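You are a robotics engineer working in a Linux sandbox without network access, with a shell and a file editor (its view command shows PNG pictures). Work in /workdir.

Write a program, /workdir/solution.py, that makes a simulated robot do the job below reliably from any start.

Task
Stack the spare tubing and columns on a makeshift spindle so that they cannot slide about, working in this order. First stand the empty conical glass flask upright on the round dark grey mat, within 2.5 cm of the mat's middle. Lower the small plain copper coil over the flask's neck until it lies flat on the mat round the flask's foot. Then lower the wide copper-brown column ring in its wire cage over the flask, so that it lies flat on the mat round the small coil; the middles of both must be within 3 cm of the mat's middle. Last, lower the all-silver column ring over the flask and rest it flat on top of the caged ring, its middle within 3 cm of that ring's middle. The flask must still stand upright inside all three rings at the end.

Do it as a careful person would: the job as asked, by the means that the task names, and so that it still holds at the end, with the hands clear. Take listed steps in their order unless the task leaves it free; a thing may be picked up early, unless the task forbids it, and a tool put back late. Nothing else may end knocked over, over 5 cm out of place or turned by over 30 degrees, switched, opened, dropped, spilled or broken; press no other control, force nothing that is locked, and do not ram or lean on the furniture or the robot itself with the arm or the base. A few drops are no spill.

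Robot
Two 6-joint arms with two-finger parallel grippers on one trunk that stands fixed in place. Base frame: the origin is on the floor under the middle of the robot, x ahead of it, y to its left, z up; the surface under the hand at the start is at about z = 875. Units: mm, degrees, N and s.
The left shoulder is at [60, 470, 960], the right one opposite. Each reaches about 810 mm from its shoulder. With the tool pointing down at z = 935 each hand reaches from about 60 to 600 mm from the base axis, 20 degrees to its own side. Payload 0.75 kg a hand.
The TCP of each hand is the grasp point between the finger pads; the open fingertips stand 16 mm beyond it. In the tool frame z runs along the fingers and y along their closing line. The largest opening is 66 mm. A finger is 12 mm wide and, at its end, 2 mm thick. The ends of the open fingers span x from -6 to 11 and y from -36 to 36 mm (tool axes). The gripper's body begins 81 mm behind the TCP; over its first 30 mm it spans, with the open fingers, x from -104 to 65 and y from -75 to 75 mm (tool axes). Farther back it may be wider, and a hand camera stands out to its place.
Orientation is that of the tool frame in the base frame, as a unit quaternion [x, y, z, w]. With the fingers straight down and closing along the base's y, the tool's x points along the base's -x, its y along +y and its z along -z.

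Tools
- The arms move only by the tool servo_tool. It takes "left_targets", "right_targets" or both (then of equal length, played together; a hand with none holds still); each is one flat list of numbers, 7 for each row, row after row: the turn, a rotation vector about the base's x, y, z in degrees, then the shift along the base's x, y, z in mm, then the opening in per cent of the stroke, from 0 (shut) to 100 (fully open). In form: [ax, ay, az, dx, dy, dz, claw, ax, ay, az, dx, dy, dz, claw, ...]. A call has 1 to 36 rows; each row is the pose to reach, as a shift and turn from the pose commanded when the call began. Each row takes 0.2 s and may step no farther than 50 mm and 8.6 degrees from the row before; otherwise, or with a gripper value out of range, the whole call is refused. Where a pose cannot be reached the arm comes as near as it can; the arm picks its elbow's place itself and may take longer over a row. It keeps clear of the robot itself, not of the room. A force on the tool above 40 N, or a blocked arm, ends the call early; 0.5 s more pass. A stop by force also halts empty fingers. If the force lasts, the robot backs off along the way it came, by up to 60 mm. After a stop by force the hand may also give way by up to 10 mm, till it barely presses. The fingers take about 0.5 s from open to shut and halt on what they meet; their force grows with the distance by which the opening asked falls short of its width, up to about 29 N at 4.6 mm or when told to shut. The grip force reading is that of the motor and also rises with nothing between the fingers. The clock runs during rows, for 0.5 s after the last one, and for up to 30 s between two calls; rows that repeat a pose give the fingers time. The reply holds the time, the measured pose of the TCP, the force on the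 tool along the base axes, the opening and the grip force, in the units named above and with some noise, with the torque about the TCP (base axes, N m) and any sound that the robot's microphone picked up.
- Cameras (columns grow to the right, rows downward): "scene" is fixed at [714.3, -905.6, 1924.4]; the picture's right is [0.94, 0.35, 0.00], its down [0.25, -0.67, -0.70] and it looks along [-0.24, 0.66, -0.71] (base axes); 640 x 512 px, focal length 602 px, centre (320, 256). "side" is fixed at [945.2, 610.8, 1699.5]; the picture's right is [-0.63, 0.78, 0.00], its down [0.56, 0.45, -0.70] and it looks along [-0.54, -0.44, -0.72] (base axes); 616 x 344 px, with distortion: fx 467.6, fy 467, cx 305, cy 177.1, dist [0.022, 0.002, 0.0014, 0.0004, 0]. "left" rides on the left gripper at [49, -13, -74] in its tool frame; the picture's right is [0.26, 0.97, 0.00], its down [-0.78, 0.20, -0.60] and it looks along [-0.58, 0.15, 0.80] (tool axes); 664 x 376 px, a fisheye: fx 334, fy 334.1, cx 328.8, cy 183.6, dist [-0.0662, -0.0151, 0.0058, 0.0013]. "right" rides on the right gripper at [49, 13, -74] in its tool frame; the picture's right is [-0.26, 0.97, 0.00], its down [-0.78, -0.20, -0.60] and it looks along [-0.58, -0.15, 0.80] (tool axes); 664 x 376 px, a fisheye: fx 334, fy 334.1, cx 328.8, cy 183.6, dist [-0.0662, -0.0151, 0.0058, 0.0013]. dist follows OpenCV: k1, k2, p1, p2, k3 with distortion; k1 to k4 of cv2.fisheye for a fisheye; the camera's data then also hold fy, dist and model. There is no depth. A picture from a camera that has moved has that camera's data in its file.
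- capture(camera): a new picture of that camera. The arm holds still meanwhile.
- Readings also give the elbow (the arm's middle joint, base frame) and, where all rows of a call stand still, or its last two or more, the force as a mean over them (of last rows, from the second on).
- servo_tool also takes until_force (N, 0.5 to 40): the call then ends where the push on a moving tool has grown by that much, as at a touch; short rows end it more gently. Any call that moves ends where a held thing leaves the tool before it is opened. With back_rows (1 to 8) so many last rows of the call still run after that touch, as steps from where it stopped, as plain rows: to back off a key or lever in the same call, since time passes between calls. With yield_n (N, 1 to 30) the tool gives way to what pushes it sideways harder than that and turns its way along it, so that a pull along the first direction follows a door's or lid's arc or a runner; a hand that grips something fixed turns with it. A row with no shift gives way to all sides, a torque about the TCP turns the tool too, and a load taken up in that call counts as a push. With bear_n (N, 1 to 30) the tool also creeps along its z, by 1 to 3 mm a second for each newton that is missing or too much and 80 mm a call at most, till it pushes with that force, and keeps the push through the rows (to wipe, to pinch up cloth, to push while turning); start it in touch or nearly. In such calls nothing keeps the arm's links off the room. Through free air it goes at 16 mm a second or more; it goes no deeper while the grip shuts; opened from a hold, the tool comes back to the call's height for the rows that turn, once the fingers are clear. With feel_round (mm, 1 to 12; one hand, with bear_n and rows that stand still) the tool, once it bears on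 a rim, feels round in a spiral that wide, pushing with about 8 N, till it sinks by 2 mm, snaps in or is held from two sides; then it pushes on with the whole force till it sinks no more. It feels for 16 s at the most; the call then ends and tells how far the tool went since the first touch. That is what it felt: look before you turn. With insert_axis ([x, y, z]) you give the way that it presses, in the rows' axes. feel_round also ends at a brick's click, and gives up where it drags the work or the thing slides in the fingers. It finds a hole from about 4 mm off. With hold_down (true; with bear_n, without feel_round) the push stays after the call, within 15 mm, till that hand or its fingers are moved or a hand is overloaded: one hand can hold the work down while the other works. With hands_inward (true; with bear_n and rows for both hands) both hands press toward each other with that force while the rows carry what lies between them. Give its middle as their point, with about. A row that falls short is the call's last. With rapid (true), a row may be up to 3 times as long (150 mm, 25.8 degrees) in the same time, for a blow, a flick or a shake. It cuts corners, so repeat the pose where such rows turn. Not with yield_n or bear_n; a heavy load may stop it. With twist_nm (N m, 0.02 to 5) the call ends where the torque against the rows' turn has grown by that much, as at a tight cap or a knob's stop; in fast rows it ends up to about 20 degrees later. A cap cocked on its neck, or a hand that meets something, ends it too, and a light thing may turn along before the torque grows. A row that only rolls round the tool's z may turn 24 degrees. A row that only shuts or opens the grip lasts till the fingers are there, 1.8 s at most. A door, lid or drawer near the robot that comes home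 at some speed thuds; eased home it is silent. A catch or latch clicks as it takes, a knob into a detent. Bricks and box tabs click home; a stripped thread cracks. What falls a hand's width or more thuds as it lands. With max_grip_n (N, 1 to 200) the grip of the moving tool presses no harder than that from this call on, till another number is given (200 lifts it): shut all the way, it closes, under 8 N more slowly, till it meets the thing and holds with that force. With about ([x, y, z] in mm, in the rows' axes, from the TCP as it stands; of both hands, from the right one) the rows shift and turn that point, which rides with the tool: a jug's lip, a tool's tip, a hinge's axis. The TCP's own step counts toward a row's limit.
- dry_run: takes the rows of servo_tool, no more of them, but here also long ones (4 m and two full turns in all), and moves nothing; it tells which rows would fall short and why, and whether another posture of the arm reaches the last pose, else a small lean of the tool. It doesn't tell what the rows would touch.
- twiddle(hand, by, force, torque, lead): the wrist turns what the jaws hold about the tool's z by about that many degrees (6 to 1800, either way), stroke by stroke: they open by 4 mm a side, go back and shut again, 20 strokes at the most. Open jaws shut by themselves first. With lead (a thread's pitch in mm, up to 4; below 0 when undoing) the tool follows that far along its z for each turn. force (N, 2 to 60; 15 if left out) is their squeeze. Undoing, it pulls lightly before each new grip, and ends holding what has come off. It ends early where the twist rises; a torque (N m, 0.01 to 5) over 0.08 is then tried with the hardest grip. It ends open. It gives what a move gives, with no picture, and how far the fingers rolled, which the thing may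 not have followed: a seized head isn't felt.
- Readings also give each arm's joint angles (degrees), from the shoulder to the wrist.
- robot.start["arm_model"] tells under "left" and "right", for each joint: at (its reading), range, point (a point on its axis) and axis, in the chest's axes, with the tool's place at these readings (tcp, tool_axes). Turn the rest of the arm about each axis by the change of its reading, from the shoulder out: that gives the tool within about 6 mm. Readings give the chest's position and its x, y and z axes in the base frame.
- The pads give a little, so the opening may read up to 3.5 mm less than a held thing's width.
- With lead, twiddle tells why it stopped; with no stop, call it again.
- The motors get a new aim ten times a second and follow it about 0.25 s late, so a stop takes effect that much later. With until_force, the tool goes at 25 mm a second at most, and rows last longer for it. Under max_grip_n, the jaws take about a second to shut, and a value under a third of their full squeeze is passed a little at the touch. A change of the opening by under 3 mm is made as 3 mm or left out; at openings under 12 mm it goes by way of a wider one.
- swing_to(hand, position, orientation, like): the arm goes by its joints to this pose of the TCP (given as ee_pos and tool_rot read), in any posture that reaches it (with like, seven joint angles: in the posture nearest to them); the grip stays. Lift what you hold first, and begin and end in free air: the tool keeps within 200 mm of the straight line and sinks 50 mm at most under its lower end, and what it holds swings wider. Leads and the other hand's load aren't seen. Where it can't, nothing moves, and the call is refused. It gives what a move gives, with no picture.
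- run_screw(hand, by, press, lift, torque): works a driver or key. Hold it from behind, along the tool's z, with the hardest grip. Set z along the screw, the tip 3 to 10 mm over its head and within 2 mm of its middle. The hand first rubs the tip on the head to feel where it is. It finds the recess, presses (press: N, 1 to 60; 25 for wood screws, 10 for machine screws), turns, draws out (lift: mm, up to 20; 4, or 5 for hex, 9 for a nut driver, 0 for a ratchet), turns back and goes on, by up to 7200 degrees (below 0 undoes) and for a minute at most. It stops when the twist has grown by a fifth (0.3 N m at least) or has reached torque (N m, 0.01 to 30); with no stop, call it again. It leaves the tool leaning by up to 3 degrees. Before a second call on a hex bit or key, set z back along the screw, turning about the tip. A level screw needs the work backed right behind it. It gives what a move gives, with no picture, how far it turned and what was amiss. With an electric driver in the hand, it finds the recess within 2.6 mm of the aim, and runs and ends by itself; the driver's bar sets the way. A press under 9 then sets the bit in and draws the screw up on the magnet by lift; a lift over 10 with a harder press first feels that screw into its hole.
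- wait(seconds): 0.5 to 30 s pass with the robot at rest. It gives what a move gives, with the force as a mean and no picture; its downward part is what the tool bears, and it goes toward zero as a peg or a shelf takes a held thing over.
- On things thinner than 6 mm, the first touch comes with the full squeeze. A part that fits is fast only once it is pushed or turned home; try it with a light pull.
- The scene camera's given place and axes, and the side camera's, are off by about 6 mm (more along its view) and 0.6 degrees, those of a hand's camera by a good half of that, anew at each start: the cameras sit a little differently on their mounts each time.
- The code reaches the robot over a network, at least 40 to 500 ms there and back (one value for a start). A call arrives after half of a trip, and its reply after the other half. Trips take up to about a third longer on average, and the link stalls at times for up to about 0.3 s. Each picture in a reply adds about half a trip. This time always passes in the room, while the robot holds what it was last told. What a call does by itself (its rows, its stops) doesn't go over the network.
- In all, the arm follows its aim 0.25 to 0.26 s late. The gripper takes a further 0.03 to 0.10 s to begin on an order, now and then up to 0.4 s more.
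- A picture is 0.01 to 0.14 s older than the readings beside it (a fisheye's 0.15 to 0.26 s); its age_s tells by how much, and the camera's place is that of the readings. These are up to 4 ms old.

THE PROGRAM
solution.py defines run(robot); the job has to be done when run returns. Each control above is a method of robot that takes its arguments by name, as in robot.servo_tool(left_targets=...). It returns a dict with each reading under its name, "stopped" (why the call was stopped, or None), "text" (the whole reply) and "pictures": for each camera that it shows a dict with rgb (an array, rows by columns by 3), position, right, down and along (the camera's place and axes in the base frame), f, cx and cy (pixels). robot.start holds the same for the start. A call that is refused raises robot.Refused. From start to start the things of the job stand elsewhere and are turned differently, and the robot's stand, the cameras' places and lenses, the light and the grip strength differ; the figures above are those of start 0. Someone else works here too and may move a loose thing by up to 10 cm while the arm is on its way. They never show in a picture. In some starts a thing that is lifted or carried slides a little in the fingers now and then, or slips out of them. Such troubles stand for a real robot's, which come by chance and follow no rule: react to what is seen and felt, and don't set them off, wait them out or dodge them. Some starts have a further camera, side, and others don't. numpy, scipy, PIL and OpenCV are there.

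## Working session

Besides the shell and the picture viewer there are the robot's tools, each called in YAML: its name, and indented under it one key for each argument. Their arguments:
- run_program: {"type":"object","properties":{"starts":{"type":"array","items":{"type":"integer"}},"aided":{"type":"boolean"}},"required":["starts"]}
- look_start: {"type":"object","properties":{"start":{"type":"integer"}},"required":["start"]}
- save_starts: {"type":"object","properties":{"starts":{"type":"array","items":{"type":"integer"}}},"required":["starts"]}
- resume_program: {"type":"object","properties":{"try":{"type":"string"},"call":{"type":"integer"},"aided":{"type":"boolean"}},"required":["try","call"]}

Start 0 reads:
clock: 0.0
left_ee_pos: [346.1, 377.8, 1092.2]
left_tool_rot: [0.0, 1.0, 0.002, -0.003]
left_force: [0.0, 0.1, 0.0]
left_wrist_torque: [0.03, 0.01, 0.01]
left_width: 66.0
left_grasp_force: 0.1
left_joint angles: [17.9, -10.6, 0.0, 95.6, 0.0, 95.5, 17.8]
left_elbow: [63.0, 469.0, 1266.0]
right_ee_pos: [289.3, -18.7, 1063.7]
right_tool_rot: [-0.001, 1.0, -0.006, -0.004]
right_force: [-1.3, -0.2, -0.7]
right_wrist_torque: [-0.01, 0.01, -0.04]
right_width: 66.0
right_grasp_force: 0.1
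right_joint angles: [63.0, 36.1, 0.0, 35.2, 0.1, 109.5, 62.9]
right_elbow: [162.0, -270.2, 1167.0]
chest position: [0.0, 0.1, 960.0]
chest axes: [[1.0, 0.0, 0.0], [0.0, 1.0, 0.0], [0.0, 0.0, 1.0]]
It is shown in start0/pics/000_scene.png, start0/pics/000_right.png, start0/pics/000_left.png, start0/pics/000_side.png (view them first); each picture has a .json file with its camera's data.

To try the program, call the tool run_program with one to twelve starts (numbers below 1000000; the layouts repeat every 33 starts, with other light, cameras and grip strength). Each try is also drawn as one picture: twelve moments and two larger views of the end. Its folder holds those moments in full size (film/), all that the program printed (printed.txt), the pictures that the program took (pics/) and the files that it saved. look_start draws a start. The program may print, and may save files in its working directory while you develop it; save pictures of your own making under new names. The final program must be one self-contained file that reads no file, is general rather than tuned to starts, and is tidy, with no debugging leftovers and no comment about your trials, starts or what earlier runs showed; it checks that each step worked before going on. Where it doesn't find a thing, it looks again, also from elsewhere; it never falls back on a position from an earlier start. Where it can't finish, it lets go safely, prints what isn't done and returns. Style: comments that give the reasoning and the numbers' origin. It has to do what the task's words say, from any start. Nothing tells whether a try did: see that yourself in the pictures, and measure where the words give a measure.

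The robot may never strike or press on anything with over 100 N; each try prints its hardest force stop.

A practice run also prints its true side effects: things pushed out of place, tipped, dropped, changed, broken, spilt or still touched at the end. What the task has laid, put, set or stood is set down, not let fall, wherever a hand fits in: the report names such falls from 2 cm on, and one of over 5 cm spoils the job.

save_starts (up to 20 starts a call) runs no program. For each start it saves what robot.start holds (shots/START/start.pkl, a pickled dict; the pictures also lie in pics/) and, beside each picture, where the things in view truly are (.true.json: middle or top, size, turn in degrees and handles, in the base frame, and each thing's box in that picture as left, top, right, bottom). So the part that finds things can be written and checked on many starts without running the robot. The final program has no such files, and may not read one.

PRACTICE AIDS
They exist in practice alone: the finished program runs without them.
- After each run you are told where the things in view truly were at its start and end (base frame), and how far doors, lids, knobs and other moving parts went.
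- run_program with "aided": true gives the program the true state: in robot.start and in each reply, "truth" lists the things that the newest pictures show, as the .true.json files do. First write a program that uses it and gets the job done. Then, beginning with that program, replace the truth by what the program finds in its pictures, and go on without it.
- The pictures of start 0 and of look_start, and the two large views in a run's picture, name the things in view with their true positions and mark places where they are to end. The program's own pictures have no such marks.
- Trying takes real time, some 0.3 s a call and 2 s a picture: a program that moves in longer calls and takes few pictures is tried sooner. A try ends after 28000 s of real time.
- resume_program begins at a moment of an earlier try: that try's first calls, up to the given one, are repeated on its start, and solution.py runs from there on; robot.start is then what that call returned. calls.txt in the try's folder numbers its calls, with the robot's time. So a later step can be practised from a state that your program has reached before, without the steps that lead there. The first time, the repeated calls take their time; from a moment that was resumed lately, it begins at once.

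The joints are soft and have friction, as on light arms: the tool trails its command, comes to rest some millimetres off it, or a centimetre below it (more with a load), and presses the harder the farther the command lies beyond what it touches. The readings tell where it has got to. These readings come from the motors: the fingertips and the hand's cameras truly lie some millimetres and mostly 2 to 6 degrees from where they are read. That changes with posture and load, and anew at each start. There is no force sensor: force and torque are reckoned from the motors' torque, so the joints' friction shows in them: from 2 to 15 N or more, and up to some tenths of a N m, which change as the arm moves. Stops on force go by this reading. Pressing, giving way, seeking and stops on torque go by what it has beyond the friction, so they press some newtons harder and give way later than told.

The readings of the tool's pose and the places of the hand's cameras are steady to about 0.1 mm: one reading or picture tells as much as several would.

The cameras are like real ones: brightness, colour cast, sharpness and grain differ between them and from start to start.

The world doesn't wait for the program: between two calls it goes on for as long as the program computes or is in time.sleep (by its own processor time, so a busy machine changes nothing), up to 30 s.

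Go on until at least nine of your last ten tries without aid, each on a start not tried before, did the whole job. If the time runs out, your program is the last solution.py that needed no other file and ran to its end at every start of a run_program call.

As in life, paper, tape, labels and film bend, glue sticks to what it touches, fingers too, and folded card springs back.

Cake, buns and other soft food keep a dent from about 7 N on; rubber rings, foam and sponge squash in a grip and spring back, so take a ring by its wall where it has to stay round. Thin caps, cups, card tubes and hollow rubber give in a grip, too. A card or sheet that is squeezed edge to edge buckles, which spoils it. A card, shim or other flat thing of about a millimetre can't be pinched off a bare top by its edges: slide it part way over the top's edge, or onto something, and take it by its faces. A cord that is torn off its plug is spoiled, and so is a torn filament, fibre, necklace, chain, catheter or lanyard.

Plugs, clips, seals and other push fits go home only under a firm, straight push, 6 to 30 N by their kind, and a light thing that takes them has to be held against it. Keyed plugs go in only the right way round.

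```bash
cd /workdir; ls -laR . | head -50; for f in start0/pics/*.json; do echo $f; cat $f; echo; done; nproc; free -g; python3 -c "import cv2, numpy, scipy, sys; print(cv2.__version__, numpy.__version__, scipy.__version__, sys.version)"
```

```text
.:
total 16
drwxr-xr-x  4 agent agent 4096 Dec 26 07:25 .
drwxr-xr-x 22 root  root  4096 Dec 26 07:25 ..
drwxr-xr-x  2 agent agent 4096 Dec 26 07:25 pics
drwxr-xr-x  3 agent agent 4096 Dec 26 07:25 start0

./pics:
total 8
drwxr-xr-x 2 agent agent 4096 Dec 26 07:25 .
drwxr-xr-x 4 agent agent 4096 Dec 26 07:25 ..

./start0:
total 12
drwxr-xr-x 3 agent agent 4096 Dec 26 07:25 .
drwxr-xr-x 4 agent agent 4096 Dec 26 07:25 ..
drwxr-xr-x 2 agent agent 4096 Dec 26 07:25 pics

./start0/pics:
total 1560
drwxr-xr-x 2 agent agent   4096 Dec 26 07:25 .
drwxr-xr-x 3 agent agent   4096 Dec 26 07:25 ..
-rw-r--r-- 1 agent agent    272 Jan  1  1970 000_left.json
-rw-r--r-- 1 agent agent 345213 Jan  1  1970 000_left.png
-rw-r--r-- 1 agent agent    273 Jan  1  1970 000_right.json
-rw-r--r-- 1 agent agent 399932 Jan  1  1970 000_right.png
-rw-r--r-- 1 agent agent    194 Jan  1  1970 000_scene.json
-rw-r--r-- 1 agent agent 502361 Jan  1  1970 000_scene.png
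-rw-r--r-- 1 agent agent    270 Jan  1  1970 000_side.json
-rw-r--r-- 1 agent agent 316545 Jan  1  1970 000_side.png
start0/pics/000_left.json
{"position": [298.2, 365.5, 1165.6], "right": [-0.255, 0.9669, 0.0046], "down": [0.7793, 0.2027, 0.5929], "along": [0.5725, 0.1548, -0.8052], "f": 334.0, "cx": 328.8, "cy": 183.6, "fy": 334.1, "dist": [-0.0662, -0.0151, 0.0058, 0.0013], "model": "fisheye", "age_s": 0.176}
start0/pics/000_right.json
{"position": [241.2, -5.1, 1137.9], "right": [0.2534, 0.9673, -0.0132], "down": [0.7793, -0.1961, 0.5952], "along": [0.5731, -0.161, -0.8034], "f": 334.0, "cx": 328.8, "cy": 183.6, "fy": 334.1, "dist": [-0.0662, -0.0151, 0.0058, 0.0013], "model": "fisheye", "age_s": 0.211}
start0/pics/000_scene.json
{"position": [714.3, -905.6, 1924.4], "right": [0.938, 0.3465, 0.0], "down": [0.2466, -0.6676, -0.7025], "along": [-0.2434, 0.659, -0.7117], "f": 602.4, "cx": 320.0, "cy": 256.0, "age_s": 0.102}
start0/pics/000_side.json
{"position": [945.2, 610.8, 1699.5], "right": [-0.6271, 0.779, 0.0], "down": [0.5598, 0.4507, -0.6954], "along": [-0.5417, -0.4361, -0.7186], "f": 467.6, "cx": 305.0, "cy": 177.1, "fy": 467.0, "dist": [0.022, 0.002, 0.0014, 0.0004, 0], "model": "radial", "age_s": 0.103}
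2
               total        used        free      shared  buff/cache   available
Mem:               3           0           3           0           0           3
Swap:              0           0           0
4.12.0 2.3.5 1.16.1 3.13.15 (main, Aug  5 2026, 12:25:43) [GCC 15.3.0]
```

View /workdir/start0/pics/000_scene.png

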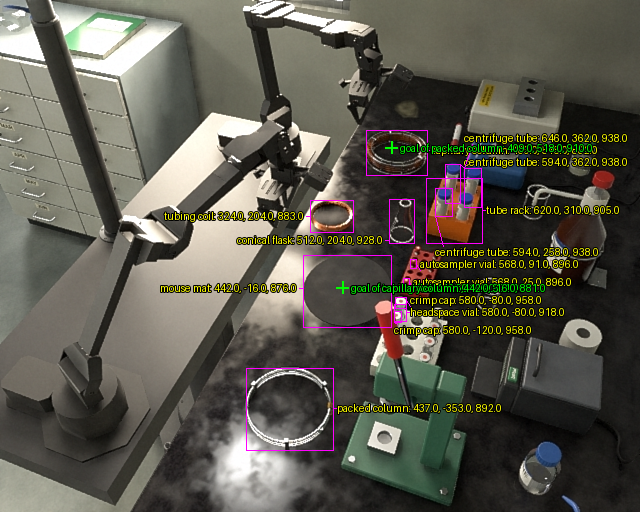

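View /workdir/start0/pics/000_right.png

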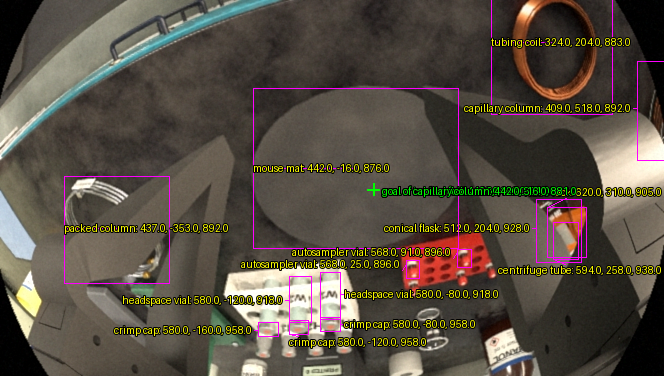

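View /workdir/start0/pics/000_left.png

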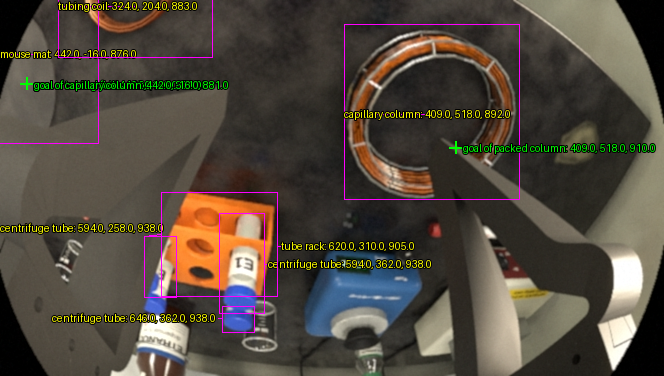

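View /workdir/start0/pics/000_side.png

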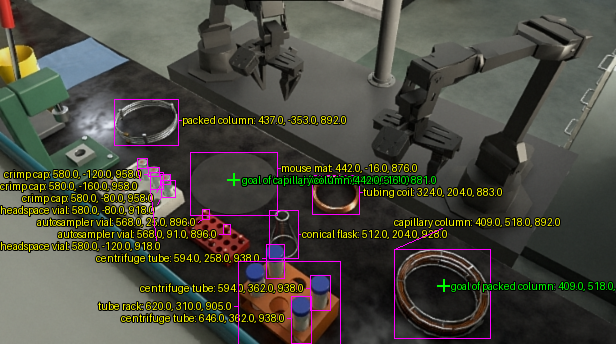

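save_starts:
  starts: [0,1,2,3,4,5,6,7,8,9,10,11,12,13,14,15,16,17,18,19]

```text
shots/0: start.pkl, pics/000_scene.true.json, pics/000_right.true.json, pics/000_left.true.json, pics/000_side.true.json
shots/1: start.pkl, pics/000_scene.true.json, pics/000_right.true.json, pics/000_left.true.json, pics/000_side.true.json
shots/2: start.pkl, pics/000_scene.true.json, pics/000_right.true.json, pics/000_left.true.json, pics/000_side.true.json
shots/3: start.pkl, pics/000_scene.true.json, pics/000_right.true.json, pics/000_left.true.json, pics/000_side.true.json
shots/4: start.pkl, pics/000_scene.true.json, pics/000_right.true.json, pics/000_left.true.json, pics/000_side.true.json
shots/5: start.pkl, pics/000_scene.true.json, pics/000_right.true.json, pics/000_left.true.json, pics/000_side.true.json
shots/6: start.pkl, pics/000_scene.true.json, pics/000_right.true.json, pics/000_left.true.json, pics/000_side.true.json
shots/7: start.pkl, pics/000_scene.true.json, pics/000_right.true.json, pics/000_left.true.json, pics/000_side.true.json
shots/8: start.pkl, pics/000_scene.true.json, pics/000_right.true.json, pics/000_left.true.json, pics/000_side.true.json
shots/9: start.pkl, pics/000_scene.true.json, pics/000_right.true.json, pics/000_left.true.json, pics/000_side.true.json
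shots/10: start.pkl, pics/000_scene.true.json, pics/000_right.true.json, pics/000_left.true.json, pics/000_side.true.json
shots/11: start.pkl, pics/000_scene.true.json, pics/000_right.true.json, pics/000_left.true.json, pics/000_side.true.json
shots/12: start.pkl, pics/000_scene.true.json, pics/000_right.true.json, pics/000_left.true.json, pics/000_side.true.json
shots/13: start.pkl, pics/000_scene.true.json, pics/000_right.true.json, pics/000_left.true.json, pics/000_side.true.json
shots/14: start.pkl, pics/000_scene.true.json, pics/000_right.true.json, pics/000_left.true.json, pics/000_side.true.json
shots/15: start.pkl, pics/000_scene.true.json, pics/000_right.true.json, pics/000_left.true.json, pics/000_side.true.json
shots/16: start.pkl, pics/000_scene.true.json, pics/000_right.true.json, pics/000_left.true.json, pics/000_side.true.json
shots/17: start.pkl, pics/000_scene.true.json, pics/000_right.true.json, pics/000_left.true.json, pics/000_side.true.json
shots/18: start.pkl, pics/000_scene.true.json, pics/000_right.true.json, pics/000_left.true.json, pics/000_side.true.json
shots/19: start.pkl, pics/000_scene.true.json, pics/000_right.true.json, pics/000_left.true.json, pics/000_side.true.json
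```

save_starts:
  starts: [20,21,22,23,24,25,26,27,28,29,30,31,32,33,34,35,36,37,38,39]

```text
shots/20: start.pkl, pics/000_scene.true.json, pics/000_right.true.json, pics/000_left.true.json, pics/000_side.true.json
shots/21: start.pkl, pics/000_scene.true.json, pics/000_right.true.json, pics/000_left.true.json, pics/000_side.true.json
shots/22: start.pkl, pics/000_scene.true.json, pics/000_right.true.json, pics/000_left.true.json, pics/000_side.true.json
shots/23: start.pkl, pics/000_scene.true.json, pics/000_right.true.json, pics/000_left.true.json, pics/000_side.true.json
shots/24: start.pkl, pics/000_scene.true.json, pics/000_right.true.json, pics/000_left.true.json, pics/000_side.true.json
shots/25: start.pkl, pics/000_scene.true.json, pics/000_right.true.json, pics/000_left.true.json, pics/000_side.true.json
shots/26: start.pkl, pics/000_scene.true.json, pics/000_right.true.json, pics/000_left.true.json, pics/000_side.true.json
shots/27: start.pkl, pics/000_scene.true.json, pics/000_right.true.json, pics/000_left.true.json, pics/000_side.true.json
shots/28: start.pkl, pics/000_scene.true.json, pics/000_right.true.json, pics/000_left.true.json, pics/000_side.true.json
shots/29: start.pkl, pics/000_scene.true.json, pics/000_right.true.json, pics/000_left.true.json, pics/000_side.true.json
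shots/30: start.pkl, pics/000_scene.true.json, pics/000_right.true.json, pics/000_left.true.json, pics/000_side.true.json
shots/31: start.pkl, pics/000_scene.true.json, pics/000_right.true.json, pics/000_left.true.json, pics/000_side.true.json
shots/32: start.pkl, pics/000_scene.true.json, pics/000_right.true.json, pics/000_left.true.json, pics/000_side.true.json
shots/33: start.pkl, pics/000_scene.true.json, pics/000_right.true.json, pics/000_left.true.json, pics/000_side.true.json
shots/34: start.pkl, pics/000_scene.true.json, pics/000_right.true.json, pics/000_left.true.json, pics/000_side.true.json
shots/35: start.pkl, pics/000_scene.true.json, pics/000_right.true.json, pics/000_left.true.json, pics/000_side.true.json
shots/36: start.pkl, pics/000_scene.true.json, pics/000_right.true.json, pics/000_left.true.json, pics/000_side.true.json
shots/37: start.pkl, pics/000_scene.true.json, pics/000_right.true.json, pics/000_left.true.json, pics/000_side.true.json
shots/38: start.pkl, pics/000_scene.true.json, pics/000_right.true.json, pics/000_left.true.json, pics/000_side.true.json
shots/39: start.pkl, pics/000_scene.true.json, pics/000_right.true.json, pics/000_left.true.json, pics/000_side.true.json
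```

```bash
cd /workdir; ls shots/0 shots/0/pics; cat shots/0/pics/000_scene.true.json; python3 -c "
import pickle
d=pickle.load(open('shots/0/start.pkl','rb'))
for k,v in d.items():
    if k=='pictures':
        for c,p in v.items(): print(c,{kk:(vv if kk!='rgb' else vv.shape) for kk,vv in p.items()})
    else: print(k,v)
"
```

```text
shots/0:
pics
start.pkl

shots/0/pics:
000_left.json
000_left.png
000_left.true.json
000_right.json
000_right.png
000_right.true.json
000_scene.json
000_scene.png
000_scene.true.json
000_side.json
000_side.png
000_side.true.json
{"time_s": 0.0, "things": [{"name": "conical flask", "centre": [512.0, 204.0, 928.0], "size": [62.0, 62.0, 106.0], "yaw": -55.0, "tilt": 0, "foot_top_z": [875.0, 981.0], "box": [389, 199, 414, 243]}, {"name": "mouse mat", "centre": [442.0, -16.0, 876.0], "size": [202.0, 220.0, 3.0], "yaw": 180.0, "tilt": 0, "foot_top_z": [875.0, 878.0], "box": [303, 255, 391, 327]}, {"name": "tubing coil", "centre": [324.0, 204.0, 883.0], "size": [110.0, 110.0, 16.0], "yaw": 119.0, "tilt": 0, "foot_top_z": [875.0, 890.0], "box": [310, 200, 353, 232]}, {"name": "capillary column", "centre": [409.0, 518.0, 892.0], "size": [174.0, 165.0, 34.0], "yaw": 163.0, "tilt": 0, "foot_top_z": [875.0, 909.0], "box": [366, 130, 427, 175]}, {"name": "packed column", "centre": [437.0, -353.0, 892.0], "size": [169.0, 165.0, 34.0], "yaw": -100.0, "tilt": 0, "foot_top_z": [875.0, 909.0], "box": [246, 368, 333, 450]}, {"name": "centrifuge tube", "centre": [594.0, 362.0, 938.0], "size": [33.0, 33.0, 115.0], "yaw": -90.0, "tilt": 0, "foot_top_z": [881.0, 996.0], "box": [445, 164, 460, 203]}, {"name": "centrifuge tube", "centre": [594.0, 258.0, 938.0], "size": [33.0, 33.0, 115.0], "yaw": -90.0, "tilt": 0, "foot_top_z": [881.0, 996.0], "box": [435, 188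, 452, 216]}, {"name": "crimp cap", "centre": [580.0, -80.0, 958.0], "size": [23.0, 23.0, 3.0], "yaw": -90.0, "tilt": 0, "foot_top_z": [956.0, 959.0], "box": [395, 297, 406, 308]}, {"name": "autosampler vial", "centre": [568.0, 25.0, 896.0], "size": [12.0, 11.0, 32.0], "yaw": -90.0, "tilt": 0, "foot_top_z": [880.0, 912.0], "box": [403, 278, 409, 287]}, {"name": "crimp cap", "centre": [580.0, -120.0, 958.0], "size": [23.0, 23.0, 3.0], "yaw": -90.0, "tilt": 0, "foot_top_z": [956.0, 959.0], "box": [394, 311, 401, 322]}, {"name": "headspace vial", "centre": [580.0, -80.0, 918.0], "size": [23.0, 23.0, 75.0], "yaw": -90.0, "tilt": 0, "foot_top_z": [881.0, 956.0], "box": [394, 304, 406, 321]}, {"name": "centrifuge tube", "centre": [646.0, 362.0, 938.0], "size": [33.0, 33.0, 115.0], "yaw": -90.0, "tilt": 0, "foot_top_z": [881.0, 996.0], "box": [464, 168, 481, 207]}, {"name": "autosampler vial", "centre": [568.0, 91.0, 896.0], "size": [12.0, 11.0, 32.0], "yaw": -90.0, "tilt": 0, "foot_top_z": [880.0, 912.0], "box": [410, 259, 416, 268]}, {"name": "tube rack", "centre": [620.0, 310.0, 905.0], "size": [156.0, 104.0, 60.0], "yaw": -90.0, "tilt": 0, "foot_top_z": [875.0, 935.0], "box": [426, 178, 482, 243]}, {"name": "crimp cap", "centre": [580.0, -160.0, 958.0], "size": [23.0, 23.0, 3.0], "yaw": -90.0, "tilt": 0, "foot_top_z": [956.0, 959.0]}, {"name": "headspace vial", "centre": [580.0, -120.0, 918.0], "size": [23.0, 23.0, 75.0], "yaw": -90.0, "tilt": 0, "foot_top_z": [881.0, 956.0]}]}stopped None
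text clock: 0.0
left_ee_pos: [346.1, 377.8, 1092.2]
left_tool_rot: [0.0, 1.0, 0.002, -0.003]
left_force: [0.0, 0.1, 0.0]
left_wrist_torque: [0.03, 0.01, 0.01]
left_width: 66.0
left_grasp_force: 0.1
left_joint angles: [17.9, -10.6, 0.0, 95.6, 0.0, 95.5, 17.8]
left_elbow: [63.0, 469.0, 1266.0]
right_ee_pos: [289.3, -18.7, 1063.7]
right_tool_rot: [-0.001, 1.0, -0.006, -0.004]
right_force: [-1.3, -0.2, -0.7]
right_wrist_torque: [-0.01, 0.01, -0.04]
right_width: 66.0
right_grasp_force: 0.1
right_joint angles: [63.0, 36.1, 0.0, 35.2, 0.1, 109.5, 62.9]
right_elbow: [162.0, -270.2, 1167.0]
chest position: [0.0, 0.1, 960.0]
chest axes: [[1.0, 0.0, 0.0], [0.0, 1.0, 0.0], [0.0, 0.0, 1.0]]
clock 0.0
left_ee_pos [346.1, 377.8, 1092.2]
left_tool_rot [0.0, 1.0, 0.002, -0.003]
left_force [0.0, 0.1, 0.0]
left_wrist_torque [0.03, 0.01, 0.01]
left_width 66.0
left_grasp_force 0.1
left_joint angles [17.9, -10.6, 0.0, 95.6, 0.0, 95.5, 17.8]
left_elbow [63.0, 469.0, 1266.0]
right_ee_pos [289.3, -18.7, 1063.7]
right_tool_rot [-0.001, 1.0, -0.006, -0.004]
right_force [-1.3, -0.2, -0.7]
right_wrist_torque [-0.01, 0.01, -0.04]
right_width 66.0
right_grasp_force 0.1
right_joint angles [63.0, 36.1, 0.0, 35.2, 0.1, 109.5, 62.9]
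right_elbow [162.0, -270.2, 1167.0]
chest position [0.0, 0.1, 960.0]
chest axes [[1.0, 0.0, 0.0], [0.0, 1.0, 0.0], [0.0, 0.0, 1.0]]
scene {'position': array([ 714.3, -905.6, 1924.4]), 'right': array([0.938 , 0.3465, 0.    ]), 'down': array([ 0.2466, -0.6676, -0.7025]), 'along': array([-0.2434,  0.659 , -0.7117]), 'f': 602.4, 'cx': 320.0, 'cy': 256.0, 'age_s': 0.102, 'rgb': (512, 640, 3)}
right {'position': array([ 241.2,   -5.1, 1137.9]), 'right': array([ 0.2534,  0.9673, -0.0132]), 'down': array([ 0.7793, -0.1961,  0.5952]), 'along': array([ 0.5731, -0.161 , -0.8034]), 'f': 334.0, 'cx': 328.8, 'cy': 183.6, 'fy': 334.1, 'dist': array([-0.0662, -0.0151,  0.0058,  0.0013]), 'model': 'fisheye', 'age_s': 0.211, 'rgb': (376, 664, 3)}
left {'position': array([ 298.2,  365.5, 1165.6]), 'right': array([-0.255 ,  0.9669,  0.0046]), 'down': array([0.7793, 0.2027, 0.5929]), 'along': array([ 0.5725,  0.1548, -0.8052]), 'f': 334.0, 'cx': 328.8, 'cy': 183.6, 'fy': 334.1, 'dist': array([-0.0662, -0.0151,  0.0058,  0.0013]), 'model': 'fisheye', 'age_s': 0.176, 'rgb': (376, 664, 3)}
side {'position': array([ 945.2,  610.8, 1699.5]), 'right': array([-0.6271,  0.779 ,  0.    ]), 'down': array([ 0.5598,  0.4507, -0.6954]), 'along': array([-0.5417, -0.4361, -0.7186]), 'f': 467.6, 'cx': 305.0, 'cy': 177.1, 'fy': 467.0, 'dist': array([0.022 , 0.002 , 0.0014, 0.0004, 0.    ]), 'model': 'radial', 'age_s': 0.103, 'rgb': (344, 616, 3)}
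arm_model {'left': {'at': [17.9, -10.59, 0.0, 95.61, -0.03, 95.47, 17.8], 'range': [[-175.0, 175.0], [-104.0, 70.0], [0.0, 0.0], [2.0, 178.0], [-175.0, 175.0], [-105.0, 126.0], [-175.0, 175.0]], 'point': [[60.0, 470.0, -48.0], [60.0, 470.0, 0.0], [60.0, 470.0, 0.0], [63.2, 469.0, 305.8], [252.8, 407.7, 323.2], [347.6, 377.1, 331.9], [346.8, 377.4, 227.2]], 'axis': [[0.0, 0.0, -1.0], [0.3074, 0.9516, 0.0], [0.0, 0.0, 0.0], [0.3074, 0.9516, 0.0], [-0.948, 0.3062, -0.0869], [0.3074, 0.9516, 0.0006], [0.0079, -0.0032, 1.0]], 'slides': [False, False, False, False, False, False, False], 'tcp': [346.1, 377.7, 132.2], 'tool_axes': [[-1.0, 0.0009, 0.0071], [0.0009, 1.0, 0.0031], [-0.0071, 0.0032, -1.0]]}, 'right': {'at': [63.03, 36.09, 0.0, 35.24, 0.06, 109.48, 62.86], 'range': [[-175.0, 175.0], [-104.0, 70.0], [0.0, 0.0], [2.0, 178.0], [-175.0, 175.0], [-105.0, 126.0], [-175.0, 175.0]], 'point': [[60.0, -470.0, -48.1], [60.0, -470.0, 0.0], [60.0, -470.0, 0.0], [162.0, -269.6, 207.4], [247.9, -100.7, 271.4], [290.8, -16.3, 303.4], [290.1, -17.6, 198.6]], 'axis': [[0.0, 0.0, 1.0], [-0.8913, 0.4534, 0.0], [0.0, 0.0, 0.0], [-0.8913, 0.4534, 0.0], [0.4296, 0.8444, 0.3201], [-0.8914, 0.4531, 0.0011], [-0.0074, -0.0122, -0.9999]], 'slides': [False, False, False, False, False, False, False], 'tcp': [289.4, -18.7, 103.7], 'tool_axes': [[-1.0, -0.0026, 0.0066], [-0.0027, 0.9999, -0.0122], [-0.0066, -0.0122, -0.9999]]}}
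```

```bash
cd /workdir; mkdir -p dev; cat > dev/summ.py <<'E'
import pickle, json, glob, numpy as np
for s in range(40):
    d=pickle.load(open(f'shots/{s}/start.pkl','rb'))
    T={}
    for f in glob.glob(f'shots/{s}/pics/*.true.json'):
        for t in json.load(open(f))['things']:
            T[t['name']]=t
    o=[]
    for n in ['mouse mat','conical flask','tubing coil','capillary column','packed column']:
        t=T.get(n)
        o.append(f"{n[:4]} {t['centre'][0]:.0f},{t['centre'][1]:.0f} y{t['yaw']:.0f}" if t else f'{n} None')
    print(s,' | '.join(o), T['mouse mat']['foot_top_z'], list(d['pictures']).__len__(), d['pictures']['scene']['position'], d['pictures']['scene']['rgb'].shape[:2], d['chest position'], d['left_ee_pos'], d['right_ee_pos'])
    print('    ', [T[n]['size'] for n in ['mouse mat','conical flask','tubing coil','capillary column','packed column'] if n in T], sorted(set(T)-{'mouse mat','conical flask','tubing coil','capillary column','packed column'}))
E
python3 dev/summ.py
```

```text
0 mous 442,-16 y180 | coni 512,204 y-55 | tubi 324,204 y119 | capi 409,518 y163 | pack 437,-353 y-100 [875.0, 878.0] 4 [ 714.3 -905.6 1924.4] (512, 640) [0.0, 0.1, 960.0] [346.1, 377.8, 1092.2] [289.3, -18.7, 1063.7]
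     [[202.0, 220.0, 3.0], [62.0, 62.0, 106.0], [110.0, 110.0, 16.0], [174.0, 165.0, 34.0], [169.0, 165.0, 34.0]] ['autosampler vial', 'centrifuge tube', 'crimp cap', 'headspace vial', 'tube rack']
1 mous 390,0 y-90 | coni 473,232 y56 | tubi 330,180 y74 | capi 447,455 y-90 | pack 399,-282 y-58 [875.0, 878.0] 4 [ 841.1 -568.4 1558.3] (512, 640) [0.0, 0.1, 960.1] [354.1, 357.7, 1133.1] [289.9, -13.5, 1063.1]
     [[202.0, 220.0, 3.0], [62.0, 62.0, 106.0], [110.0, 110.0, 16.0], [174.0, 165.0, 34.0], [169.0, 165.0, 34.0]] ['autosampler vial', 'centrifuge tube', 'crimp cap', 'headspace vial']
2 mous 377,-18 y-173 | coni 514,233 y11 | tubi 317,204 y-77 | capi 361,485 y5 | pack 363,-304 y121 [875.0, 878.0] 4 [ 930.1  230.3 1806.1] (512, 640) [-0.0, -0.0, 959.9] [336.5, 352.8, 1113.8] [289.4, -19.7, 1063.4]
     [[202.0, 220.0, 3.0], [62.0, 62.0, 106.0], [110.0, 110.0, 16.0], [174.0, 165.0, 34.0], [169.0, 165.0, 34.0]] ['autosampler vial', 'centrifuge tube', 'crimp cap', 'headspace vial']
3 mous 424,-54 y10 | coni 469,241 y159 | tubi 325,191 y-70 | capi 452,480 y85 | pack 445,-302 y-2 [875.0, 878.0] 4 [ 927.  -378.4 1678.1] (512, 640) [0.2, 0.2, 960.0] [311.1, 280.3, 1175.1] [290.7, -3.6, 1064.2]
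     [[202.0, 220.0, 3.0], [62.0, 62.0, 106.0], [110.0, 110.0, 16.0], [174.0, 165.0, 34.0], [169.0, 165.0, 34.0]] ['autosampler vial', 'crimp cap', 'headspace vial', 'vial rack']
4 mous 427,-125 y-176 | coni 522,127 y116 | tubi 373,106 y49 | capi 398,343 y116 | pack 440,-452 y-119 [875.0, 878.0] 4 [1008.8 -254.7 1785.4] (512, 640) [-0.0, 0.0, 960.0] [305.7, 179.0, 1065.8] [268.9, -109.3, 1065.4]
     [[202.0, 220.0, 3.0], [62.0, 62.0, 106.0], [110.0, 110.0, 16.0], [174.0, 165.0, 34.0], [169.0, 165.0, 34.0]] ['autosampler vial', 'centrifuge tube', 'crimp cap', 'headspace vial', 'tube rack']
5 mous 426,-145 y-89 | coni 458,83 y92 | tubi 315,165 y-77 | capi 446,406 y176 | pack 436,-402 y-153 [875.0, 878.0] 4 [ 864.4  388.9 1809.2] (512, 640) [-0.1, 0.0, 960.0] [289.9, 203.5, 1142.4] [277.7, -83.6, 1089.7]
     [[202.0, 220.0, 3.0], [62.0, 62.0, 106.0], [110.0, 110.0, 16.0], [174.0, 165.0, 34.0], [169.0, 165.0, 34.0]] ['autosampler vial', 'centrifuge tube', 'crimp cap', 'headspace vial']
6 mous 404,-15 y-80 | coni 478,221 y111 | tubi 346,197 y48 | capi 419,396 y21 | pack 367,-404 y-4 [875.0, 878.0] 4 [ 933.  -328.9 1741.1] (512, 640) [0.1, -0.0, 960.1] [323.2, 266.4, 1100.7] [290.0, -16.3, 1063.0]
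     [[202.0, 220.0, 3.0], [62.0, 62.0, 106.0], [110.0, 110.0, 16.0], [174.0, 165.0, 34.0], [169.0, 165.0, 34.0]] ['autosampler vial', 'centrifuge tube', 'crimp cap', 'headspace vial', 'tube rack', 'vial rack']
7 mous 433,-40 y-90 | coni 500,188 y140 | tubi 356,127 y98 | capi 433,355 y178 | pack 341,-326 y-33 [875.0, 878.0] 4 [ 734.2 -572.7 1652.5] (512, 640) [-0.1, -0.1, 960.1] [330.0, 257.2, 1065.7] [286.7, -43.3, 1063.8]
     [[202.0, 220.0, 3.0], [62.0, 62.0, 106.0], [110.0, 110.0, 16.0], [174.0, 165.0, 34.0], [169.0, 165.0, 34.0]] ['autosampler vial', 'centrifuge tube', 'crimp cap', 'headspace vial', 'tube rack']
8 mous 413,-63 y0 | coni 558,200 y151 | tubi 421,111 y-96 | capi 447,421 y-160 | pack 508,-397 y-29 [875.0, 878.0] 4 [ 773.2 -465.7 1870.8] (512, 640) [0.1, -0.0, 960.1] [403.8, 332.5, 1085.8] [280.6, -73.0, 1064.6]
     [[202.0, 220.0, 3.0], [62.0, 62.0, 106.0], [110.0, 110.0, 16.0], [174.0, 165.0, 34.0], [169.0, 165.0, 34.0]] ['autosampler vial', 'centrifuge tube', 'crimp cap', 'sample prep upper drawer', 'tube rack', 'vortex mixer speed dial']
9 mous 350,-75 y176 | coni 496,194 y126 | tubi 369,173 y-21 | capi 380,368 y-166 | pack 455,-449 y21 [875.0, 878.0] 4 [ 897.5 -828.5 2016.8] (512, 640) [0.0, -0.1, 960.0] [299.2, 190.4, 1123.3] [280.9, -69.9, 1063.8]
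     [[202.0, 220.0, 3.0], [62.0, 62.0, 106.0], [110.0, 110.0, 16.0], [174.0, 165.0, 34.0], [169.0, 165.0, 34.0]] ['autosampler vial', 'centrifuge tube', 'crimp cap', 'headspace vial', 'vial rack']
10 mous 390,0 y-90 | coni 477,200 y37 | tubi 324,180 y105 | capi 368,470 y-2 | pack 416,-242 y-11 [875.0, 878.0] 4 [ 479.9 -580.  1780.1] (512, 640) [-0.1, 0.1, 960.1] [433.2, 400.2, 1065.3] [396.0, -469.2, 1037.1]
     [[202.0, 220.0, 3.0], [62.0, 62.0, 106.0], [110.0, 110.0, 16.0], [174.0, 165.0, 34.0], [169.0, 165.0, 34.0]] ['centrifuge tube', 'crimping press lever', 'crimping ram', 'sample reader scan key', 'tube rack', 'vortex mixer', 'vortex mixer cup', 'vortex mixer speed dial']
11 mous 390,0 y-90 | coni 503,224 y-108 | tubi 297,240 y176 | capi 327,418 y5 | pack 391,-222 y-119 [875.0, 878.0] 4 [ 957.9  374.1 1644.7] (512, 640) [0.1, 0.0, 960.0] [295.9, 295.7, 1160.6] [290.2, -8.6, 1062.9]
     [[202.0, 220.0, 3.0], [62.0, 62.0, 106.0], [110.0, 110.0, 16.0], [174.0, 165.0, 34.0], [169.0, 165.0, 34.0]] ['autosampler vial', 'crimp cap', 'headspace vial', 'vial rack']
12 mous 428,-6 y-85 | coni 557,267 y-14 | tubi 415,201 y161 | capi 415,475 y-179 | pack 434,-329 y94 [875.0, 878.0] 4 [ 911.6  555.1 1697.2] (512, 640) [-0.1, -0.2, 960.0] [310.8, 280.6, 1145.0] [290.1, -17.4, 1062.7]
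     [[202.0, 220.0, 3.0], [62.0, 62.0, 106.0], [110.0, 110.0, 16.0], [174.0, 165.0, 34.0], [169.0, 165.0, 34.0]] ['autosampler vial', 'centrifuge tube', 'crimp cap', 'headspace vial']
13 mous 350,-42 y-80 | coni 502,184 y43 | tubi 337,176 y15 | capi 343,407 y64 | pack 405,-381 y41 [875.0, 878.0] 4 [ 901.8  165.1 1854. ] (512, 640) [-0.2, 0.0, 960.0] [273.9, 225.6, 1156.9] [283.3, -61.9, 1063.9]
     [[202.0, 220.0, 3.0], [62.0, 62.0, 106.0], [110.0, 110.0, 16.0], [174.0, 165.0, 34.0], [169.0, 165.0, 34.0]] ['autosampler vial', 'crimp cap', 'headspace vial', 'vial rack']
14 mous 390,-50 y-90 | coni 516,150 y17 | tubi 313,126 y-7 | capi 370,406 y7 | pack 342,-287 y-82 [875.0, 878.0] 4 [ 898.3 -746.4 1842.6] (512, 640) [0.0, -0.0, 960.0] [365.3, 335.7, 1114.0] [288.1, -34.4, 1063.4]
     [[202.0, 220.0, 3.0], [62.0, 62.0, 106.0], [110.0, 110.0, 16.0], [174.0, 165.0, 34.0], [169.0, 165.0, 34.0]] ['autosampler vial', 'centrifuge tube', 'crimp cap', 'headspace vial', 'tube rack', 'vortex mixer speed dial']
15 mous 390,-150 y-90 | coni 451,36 y-90 | tubi 407,148 y-77 | capi 362,358 y150 | pack 358,-378 y-58 [875.0, 878.0] 4 [ 819.  -615.7 1605.6] (512, 640) [-0.0, -0.1, 960.2] [322.8, 145.8, 1064.7] [280.6, -74.0, 1090.0]
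     [[202.0, 220.0, 3.0], [62.0, 62.0, 106.0], [110.0, 110.0, 16.0], [174.0, 165.0, 34.0], [169.0, 165.0, 34.0]] ['autosampler vial', 'centrifuge tube', 'crimp cap', 'tube rack', 'vial rack']
16 mous 390,-50 y-90 | coni 467,98 y-19 | tubi 344,126 y-15 | capi 396,349 y-41 | pack 402,-438 y139 [875.0, 878.0] 4 [ 985.3 -292.2 1765.8] (512, 640) [-0.0, 0.0, 960.0] [320.1, 151.4, 1064.6] [281.2, -70.5, 1064.0]
     [[202.0, 220.0, 3.0], [62.0, 62.0, 106.0], [110.0, 110.0, 16.0], [174.0, 165.0, 34.0], [169.0, 165.0, 34.0]] ['autosampler vial', 'centrifuge tube', 'crimp cap', 'headspace vial', 'vial rack']
17 mous 402,-51 y-90 | coni 473,179 y160 | tubi 297,190 y3 | capi 336,455 y92 | pack 432,-420 y-140 [875.0, 878.0] 4 [ 860.9  626.8 2170.5] (512, 640) [0.0, -0.0, 960.1] [290.0, 204.8, 1148.2] [288.2, -33.4, 1064.4]
     [[202.0, 220.0, 3.0], [62.0, 62.0, 106.0], [110.0, 110.0, 16.0], [174.0, 165.0, 34.0], [169.0, 165.0, 34.0]] ['autosampler vial', 'centrifuge tube', 'crimp cap', 'headspace vial', 'vial rack']
18 mous 366,-48 y178 | coni 498,135 y40 | tubi 362,160 y82 | capi 347,391 y54 | pack 405,-288 y90 [875.0, 878.0] 4 [ 965.5  282.5 1686. ] (512, 640) [0.0, -0.0, 959.9] [311.0, 280.3, 1127.8] [283.3, -63.9, 1064.4]
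     [[202.0, 220.0, 3.0], [62.0, 62.0, 106.0], [110.0, 110.0, 16.0], [174.0, 165.0, 34.0], [169.0, 165.0, 34.0]] ['autosampler vial', 'centrifuge tube', 'crimp cap', 'headspace vial']
19 mous 397,-23 y-100 | coni 456,259 y37 | tubi 323,276 y29 | capi 386,518 y63 | pack 328,-376 y94 [875.0, 878.0] 4 [ 943.   170.8 1853.2] (512, 640) [0.1, 0.0, 959.9] [401.4, 430.1, 1088.7] [396.0, -470.9, 1037.3]
     [[202.0, 220.0, 3.0], [62.0, 62.0, 106.0], [110.0, 110.0, 16.0], [174.0, 165.0, 34.0], [169.0, 165.0, 34.0]] ['centrifuge tube', 'crimping press lever', 'crimping ram', 'sample reader', 'sample reader scan key', 'tube rack', 'vortex mixer cup', 'vortex mixer speed dial']
20 mous 377,0 y-87 | coni 505,214 y-71 | tubi 354,215 y1 | capi 331,407 y-173 | pack 403,-230 y96 [875.0, 878.0] 4 [ 890.3  575.8 1557.9] (512, 640) [-0.0, 0.1, 959.9] [283.9, 307.7, 1171.2] [289.0, -20.7, 1063.7]
     [[202.0, 220.0, 3.0], [62.0, 62.0, 106.0], [110.0, 110.0, 16.0], [174.0, 165.0, 34.0], [169.0, 165.0, 34.0]] ['autosampler vial', 'crimp cap', 'headspace vial', 'vial rack']
21 mous 405,-74 y-94 | coni 490,167 y4 | tubi 336,117 y-134 | capi 436,326 y80 | pack 346,-412 y-109 [875.0, 878.0] 4 [ 923.7  432.7 1922.4] (512, 640) [0.1, -0.1, 960.0] [292.5, 750.7, 1052.8] [272.9, -97.6, 1107.5]
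     [[202.0, 220.0, 3.0], [62.0, 62.0, 106.0], [110.0, 110.0, 16.0], [174.0, 165.0, 34.0], [169.0, 165.0, 34.0]] ['autosampler vial', 'block heater heat dial', 'block heater power switch', 'crimp cap', 'headspace vial', 'marker pen']
22 mous 409,-112 y-91 | coni 497,39 y-44 | tubi 345,78 y-30 | capi 362,351 y-91 | pack 419,-478 y-58 [875.0, 878.0] 4 [ 770.3 -588.  1801.5] (512, 640) [-0.1, -0.1, 960.0] [323.9, 143.4, 1064.5] [271.8, -100.4, 1097.2]
     [[202.0, 220.0, 3.0], [62.0, 62.0, 106.0], [110.0, 110.0, 16.0], [174.0, 165.0, 34.0], [169.0, 165.0, 34.0]] ['autosampler vial', 'centrifuge tube', 'crimp cap', 'tube rack', 'vial rack']
23 mous 429,-57 y-4 | coni 455,191 y-96 | tubi 350,150 y-90 | capi 447,332 y85 | pack 367,-364 y-168 [875.0, 878.0] 4 [ 675.9 -590.2 1691.8] (512, 640) [0.1, -0.1, 960.1] [333.3, 253.4, 1096.6] [282.8, -63.7, 1064.2]
     [[202.0, 220.0, 3.0], [62.0, 62.0, 106.0], [110.0, 110.0, 16.0], [174.0, 165.0, 34.0], [169.0, 165.0, 34.0]] ['autosampler vial', 'centrifuge tube', 'crimp cap', 'headspace vial', 'tube rack']
24 mous 411,-183 y-86 | coni 463,147 y-84 | tubi 318,94 y34 | capi 398,372 y78 | pack 391,-415 y-169 [875.0, 878.0] 4 [ 918.2  487.2 1644.9] (512, 640) [-0.0, 0.1, 960.0] [319.8, 153.1, 1065.3] [280.3, -74.5, 1064.4]
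     [[202.0, 220.0, 3.0], [62.0, 62.0, 106.0], [110.0, 110.0, 16.0], [174.0, 165.0, 34.0], [169.0, 165.0, 34.0]] ['autosampler vial', 'centrifuge tube', 'crimp cap', 'headspace vial', 'tube rack']
25 mous 390,0 y-90 | coni 490,160 y-90 | tubi 385,173 y90 | capi 450,463 y-89 | pack 392,-295 y70 [875.0, 878.0] 4 [ 911.7 -355.7 1690.6] (512, 640) [-0.1, -0.1, 959.8] [270.7, 229.0, 1145.9] [290.3, -6.1, 1063.4]
     [[202.0, 220.0, 3.0], [62.0, 62.0, 106.0], [110.0, 110.0, 16.0], [174.0, 165.0, 34.0], [169.0, 165.0, 34.0]] ['autosampler vial', 'crimp cap', 'headspace vial', 'vial rack']
26 mous 459,-19 y80 | coni 540,160 y-90 | tubi 427,208 y-86 | capi 427,429 y-44 | pack 495,-243 y81 [875.0, 878.0] 4 [ 677.  -603.4 1606. ] (512, 640) [0.1, 0.0, 960.0] [310.9, 280.2, 1124.0] [286.6, -44.3, 1063.8]
     [[202.0, 220.0, 3.0], [62.0, 62.0, 106.0], [110.0, 110.0, 16.0], [174.0, 165.0, 34.0], [169.0, 165.0, 34.0]] ['autosampler vial', 'centrifuge tube', 'crimp cap', 'headspace vial']
27 mous 375,-143 y151 | coni 470,139 y-109 | tubi 322,195 y-173 | capi 377,393 y-167 | pack 412,-462 y-24 [875.0, 878.0] 4 [ 967.5 -447.8 1733. ] (512, 640) [-0.1, -0.1, 960.0] [313.9, 164.8, 1064.9] [285.7, -49.8, 1064.7]
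     [[202.0, 220.0, 3.0], [62.0, 62.0, 106.0], [110.0, 110.0, 16.0], [174.0, 165.0, 34.0], [169.0, 165.0, 34.0]] ['autosampler vial', 'centrifuge tube', 'crimp cap', 'headspace vial', 'tube rack', 'vial rack']
28 mous 390,0 y-90 | coni 455,144 y-87 | tubi 309,171 y107 | capi 382,383 y-174 | pack 387,-342 y102 [875.0, 878.0] 4 [ 705.2  515.4 1752.9] (512, 640) [0.0, -0.0, 959.9] [303.1, 288.6, 1167.6] [288.1, -34.6, 1063.5]
     [[202.0, 220.0, 3.0], [62.0, 62.0, 106.0], [110.0, 110.0, 16.0], [174.0, 165.0, 34.0], [169.0, 165.0, 34.0]] ['autosampler vial', 'crimp cap', 'headspace vial', 'vial rack']
29 mous 443,-152 y-175 | coni 555,81 y-104 | tubi 380,88 y-33 | capi 432,277 y-167 | pack 401,-380 y-178 [875.0, 878.0] 4 [ 705.3 -471.4 1766.3] (512, 640) [-0.0, 0.1, 960.2] [318.5, 154.9, 1065.4] [265.1, -117.3, 1096.7]
     [[202.0, 220.0, 3.0], [62.0, 62.0, 106.0], [110.0, 110.0, 16.0], [174.0, 165.0, 34.0], [169.0, 165.0, 34.0]] ['autosampler vial', 'centrifuge tube', 'crimp cap', 'tube rack', 'vial rack']
30 mous 328,-8 y1 | coni 474,158 y16 | tubi 337,185 y173 | capi 434,448 y24 | pack 407,-254 y-145 [875.0, 878.0] 4 [ 830.  477. 1772.] (512, 640) [-0.1, 0.0, 960.0] [380.1, 301.5, 1092.8] [289.5, -13.5, 1063.3]
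     [[202.0, 220.0, 3.0], [62.0, 62.0, 106.0], [110.0, 110.0, 16.0], [174.0, 165.0, 34.0], [169.0, 165.0, 34.0]] ['autosampler vial', 'centrifuge tube', 'crimp cap', 'headspace vial', 'tube rack']
31 mous 379,-118 y-104 | coni 513,117 y82 | tubi 372,84 y-73 | capi 389,405 y173 | pack 332,-418 y-77 [875.0, 878.0] 4 [ 846.8 -616.7 1619.1] (512, 640) [0.1, -0.0, 960.1] [288.8, 206.0, 1129.3] [281.0, -71.3, 1064.0]
     [[202.0, 220.0, 3.0], [62.0, 62.0, 106.0], [110.0, 110.0, 16.0], [174.0, 165.0, 34.0], [169.0, 165.0, 34.0]] ['autosampler vial', 'centrifuge tube', 'crimp cap', 'headspace vial', 'vial rack']
32 mous 406,-14 y3 | coni 505,221 y150 | tubi 345,180 y-34 | capi 438,432 y25 | pack 407,-348 y-143 [875.0, 878.0] 4 [ 800.2  556.4 1764.8] (512, 640) [-0.0, -0.0, 959.8] [297.4, 294.7, 1146.9] [290.4, -8.6, 1063.1]
     [[202.0, 220.0, 3.0], [62.0, 62.0, 106.0], [110.0, 110.0, 16.0], [174.0, 165.0, 34.0], [169.0, 165.0, 34.0]] ['autosampler vial', 'centrifuge tube', 'crimp cap', 'headspace vial', 'vial rack']
33 mous 442,-16 y180 | coni 512,204 y-55 | tubi 324,204 y119 | capi 409,518 y163 | pack 437,-353 y-100 [875.0, 878.0] 4 [ 722.8 -733.6 1537.1] (512, 640) [0.0, -0.0, 959.9] [291.6, 300.6, 1184.5] [286.0, -45.9, 1063.7]
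     [[202.0, 220.0, 3.0], [62.0, 62.0, 106.0], [110.0, 110.0, 16.0], [174.0, 165.0, 34.0], [169.0, 165.0, 34.0]] ['autosampler vial', 'crimp cap', 'headspace vial', 'vial rack']
34 mous 390,0 y-90 | coni 473,232 y56 | tubi 330,180 y74 | capi 447,455 y-90 | pack 399,-282 y-58 [875.0, 878.0] 4 [ 750.1 -463.7 1765.9] (512, 640) [-0.0, -0.0, 960.0] [314.5, 319.8, 1103.6] [396.1, -469.3, 1036.9]
     [[202.0, 220.0, 3.0], [62.0, 62.0, 106.0], [110.0, 110.0, 16.0], [174.0, 165.0, 34.0], [169.0, 165.0, 34.0]] ['bench cloth', 'centrifuge tube', 'crimp cap', 'crimping press lever', 'crimping ram', 'sample reader', 'sample reader scan key', 'tube rack', 'used vial pot', 'vial upper drawer']
35 mous 377,-18 y-173 | coni 514,233 y11 | tubi 317,204 y-77 | capi 361,485 y5 | pack 363,-304 y121 [875.0, 878.0] 4 [ 915.4  -18.2 1826. ] (512, 640) [0.1, -0.0, 960.3] [305.5, 342.9, 1124.4] [290.6, -1.7, 1062.4]
     [[202.0, 220.0, 3.0], [62.0, 62.0, 106.0], [110.0, 110.0, 16.0], [174.0, 165.0, 34.0], [169.0, 165.0, 34.0]] ['autosampler vial', 'centrifuge tube', 'crimp cap', 'headspace vial', 'vial rack']
36 mous 424,-54 y10 | coni 469,241 y159 | tubi 325,191 y-70 | capi 452,480 y85 | pack 445,-302 y-2 [875.0, 878.0] 4 [ 768.  -594.7 1596.2] (512, 640) [-0.1, 0.0, 960.0] [273.8, 225.4, 1155.3] [288.3, -33.8, 1063.4]
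     [[202.0, 220.0, 3.0], [62.0, 62.0, 106.0], [110.0, 110.0, 16.0], [174.0, 165.0, 34.0], [169.0, 165.0, 34.0]] ['autosampler vial', 'crimp cap', 'headspace vial', 'vial rack']
37 mous 427,-125 y-176 | coni 522,127 y116 | tubi 373,106 y49 | capi 398,343 y116 | pack 440,-452 y-119 [875.0, 878.0] 4 [ 761.9 -683.  1719.5] (512, 640) [-0.0, 0.1, 960.1] [310.3, 170.6, 1066.0] [268.3, -110.5, 1065.5]
     [[202.0, 220.0, 3.0], [62.0, 62.0, 106.0], [110.0, 110.0, 16.0], [174.0, 165.0, 34.0], [169.0, 165.0, 34.0]] ['autosampler vial', 'centrifuge tube', 'crimp cap', 'headspace vial', 'tube rack']
38 mous 426,-145 y-90 | coni 458,83 y92 | tubi 315,165 y-77 | capi 446,406 y175 | pack 436,-402 y-153 [875.0, 878.0] 4 [ 594.4 -847.8 1533.7] (512, 640) [-0.1, 0.0, 960.0] [312.4, 166.5, 1065.6] [276.0, -88.9, 1064.9]
     [[202.0, 220.0, 3.0], [62.0, 62.0, 106.0], [110.0, 110.0, 16.0], [174.0, 165.0, 34.0], [169.0, 165.0, 34.0]] ['autosampler vial', 'centrifuge tube', 'crimp cap', 'headspace vial']
39 mous 404,-15 y-80 | coni 478,221 y111 | tubi 346,197 y48 | capi 419,396 y21 | pack 367,-404 y-4 [875.0, 878.0] 4 [ 958.8  383.9 1695.5] (512, 640) [-0.2, -0.1, 960.2] [291.7, 202.1, 1143.1] [282.6, -66.2, 1063.9]
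     [[202.0, 220.0, 3.0], [62.0, 62.0, 106.0], [110.0, 110.0, 16.0], [174.0, 165.0, 34.0], [169.0, 165.0, 34.0]] ['autosampler vial', 'centrifuge tube', 'crimp cap', 'headspace vial', 'vial rack']
```

```bash
cd /workdir; cat > dev/mont.py <<'E'
import sys, cv2, numpy as np
def mont(files, out, cols=3, w=640, labels=None):
    ims=[]
    for i,f in enumerate(files):
        im=cv2.imread(f) if isinstance(f,str) else f
        if im is None: im=np.zeros((100,100,3),np.uint8)
        h=int(im.shape[0]*w/im.shape[1])
        im=cv2.resize(im,(w,h),interpolation=cv2.INTER_AREA if w<im.shape[1] else cv2.INTER_CUBIC)
        cv2.putText(im,labels[i] if labels else (f if isinstance(f,str) else str(i)),(4,14),0,0.45,(0,255,255),1)
        ims.append(im)
    H=max(i.shape[0] for i in ims)
    ims=[np.pad(i,((0,H-i.shape[0]),(0,0),(0,0))) for i in ims]
    while len(ims)%cols: ims.append(np.zeros_like(ims[0]))
    cv2.imwrite(out,np.vstack([np.hstack(ims[i:i+cols]) for i in range(0,len(ims),cols)]))
if __name__=='__main__':
    mont(sys.argv[4:],sys.argv[1],int(sys.argv[2]),int(sys.argv[3]))
E
python3 dev/mont.py dev/m1.png 3 640 shots/{0,1,2,3,4,5}/pics/000_scene.png;python3 dev/mont.py dev/m2.png 3 640 shots/{6,7,8,9,10,11}/pics/000_scene.png
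```

```text
(no output)
```

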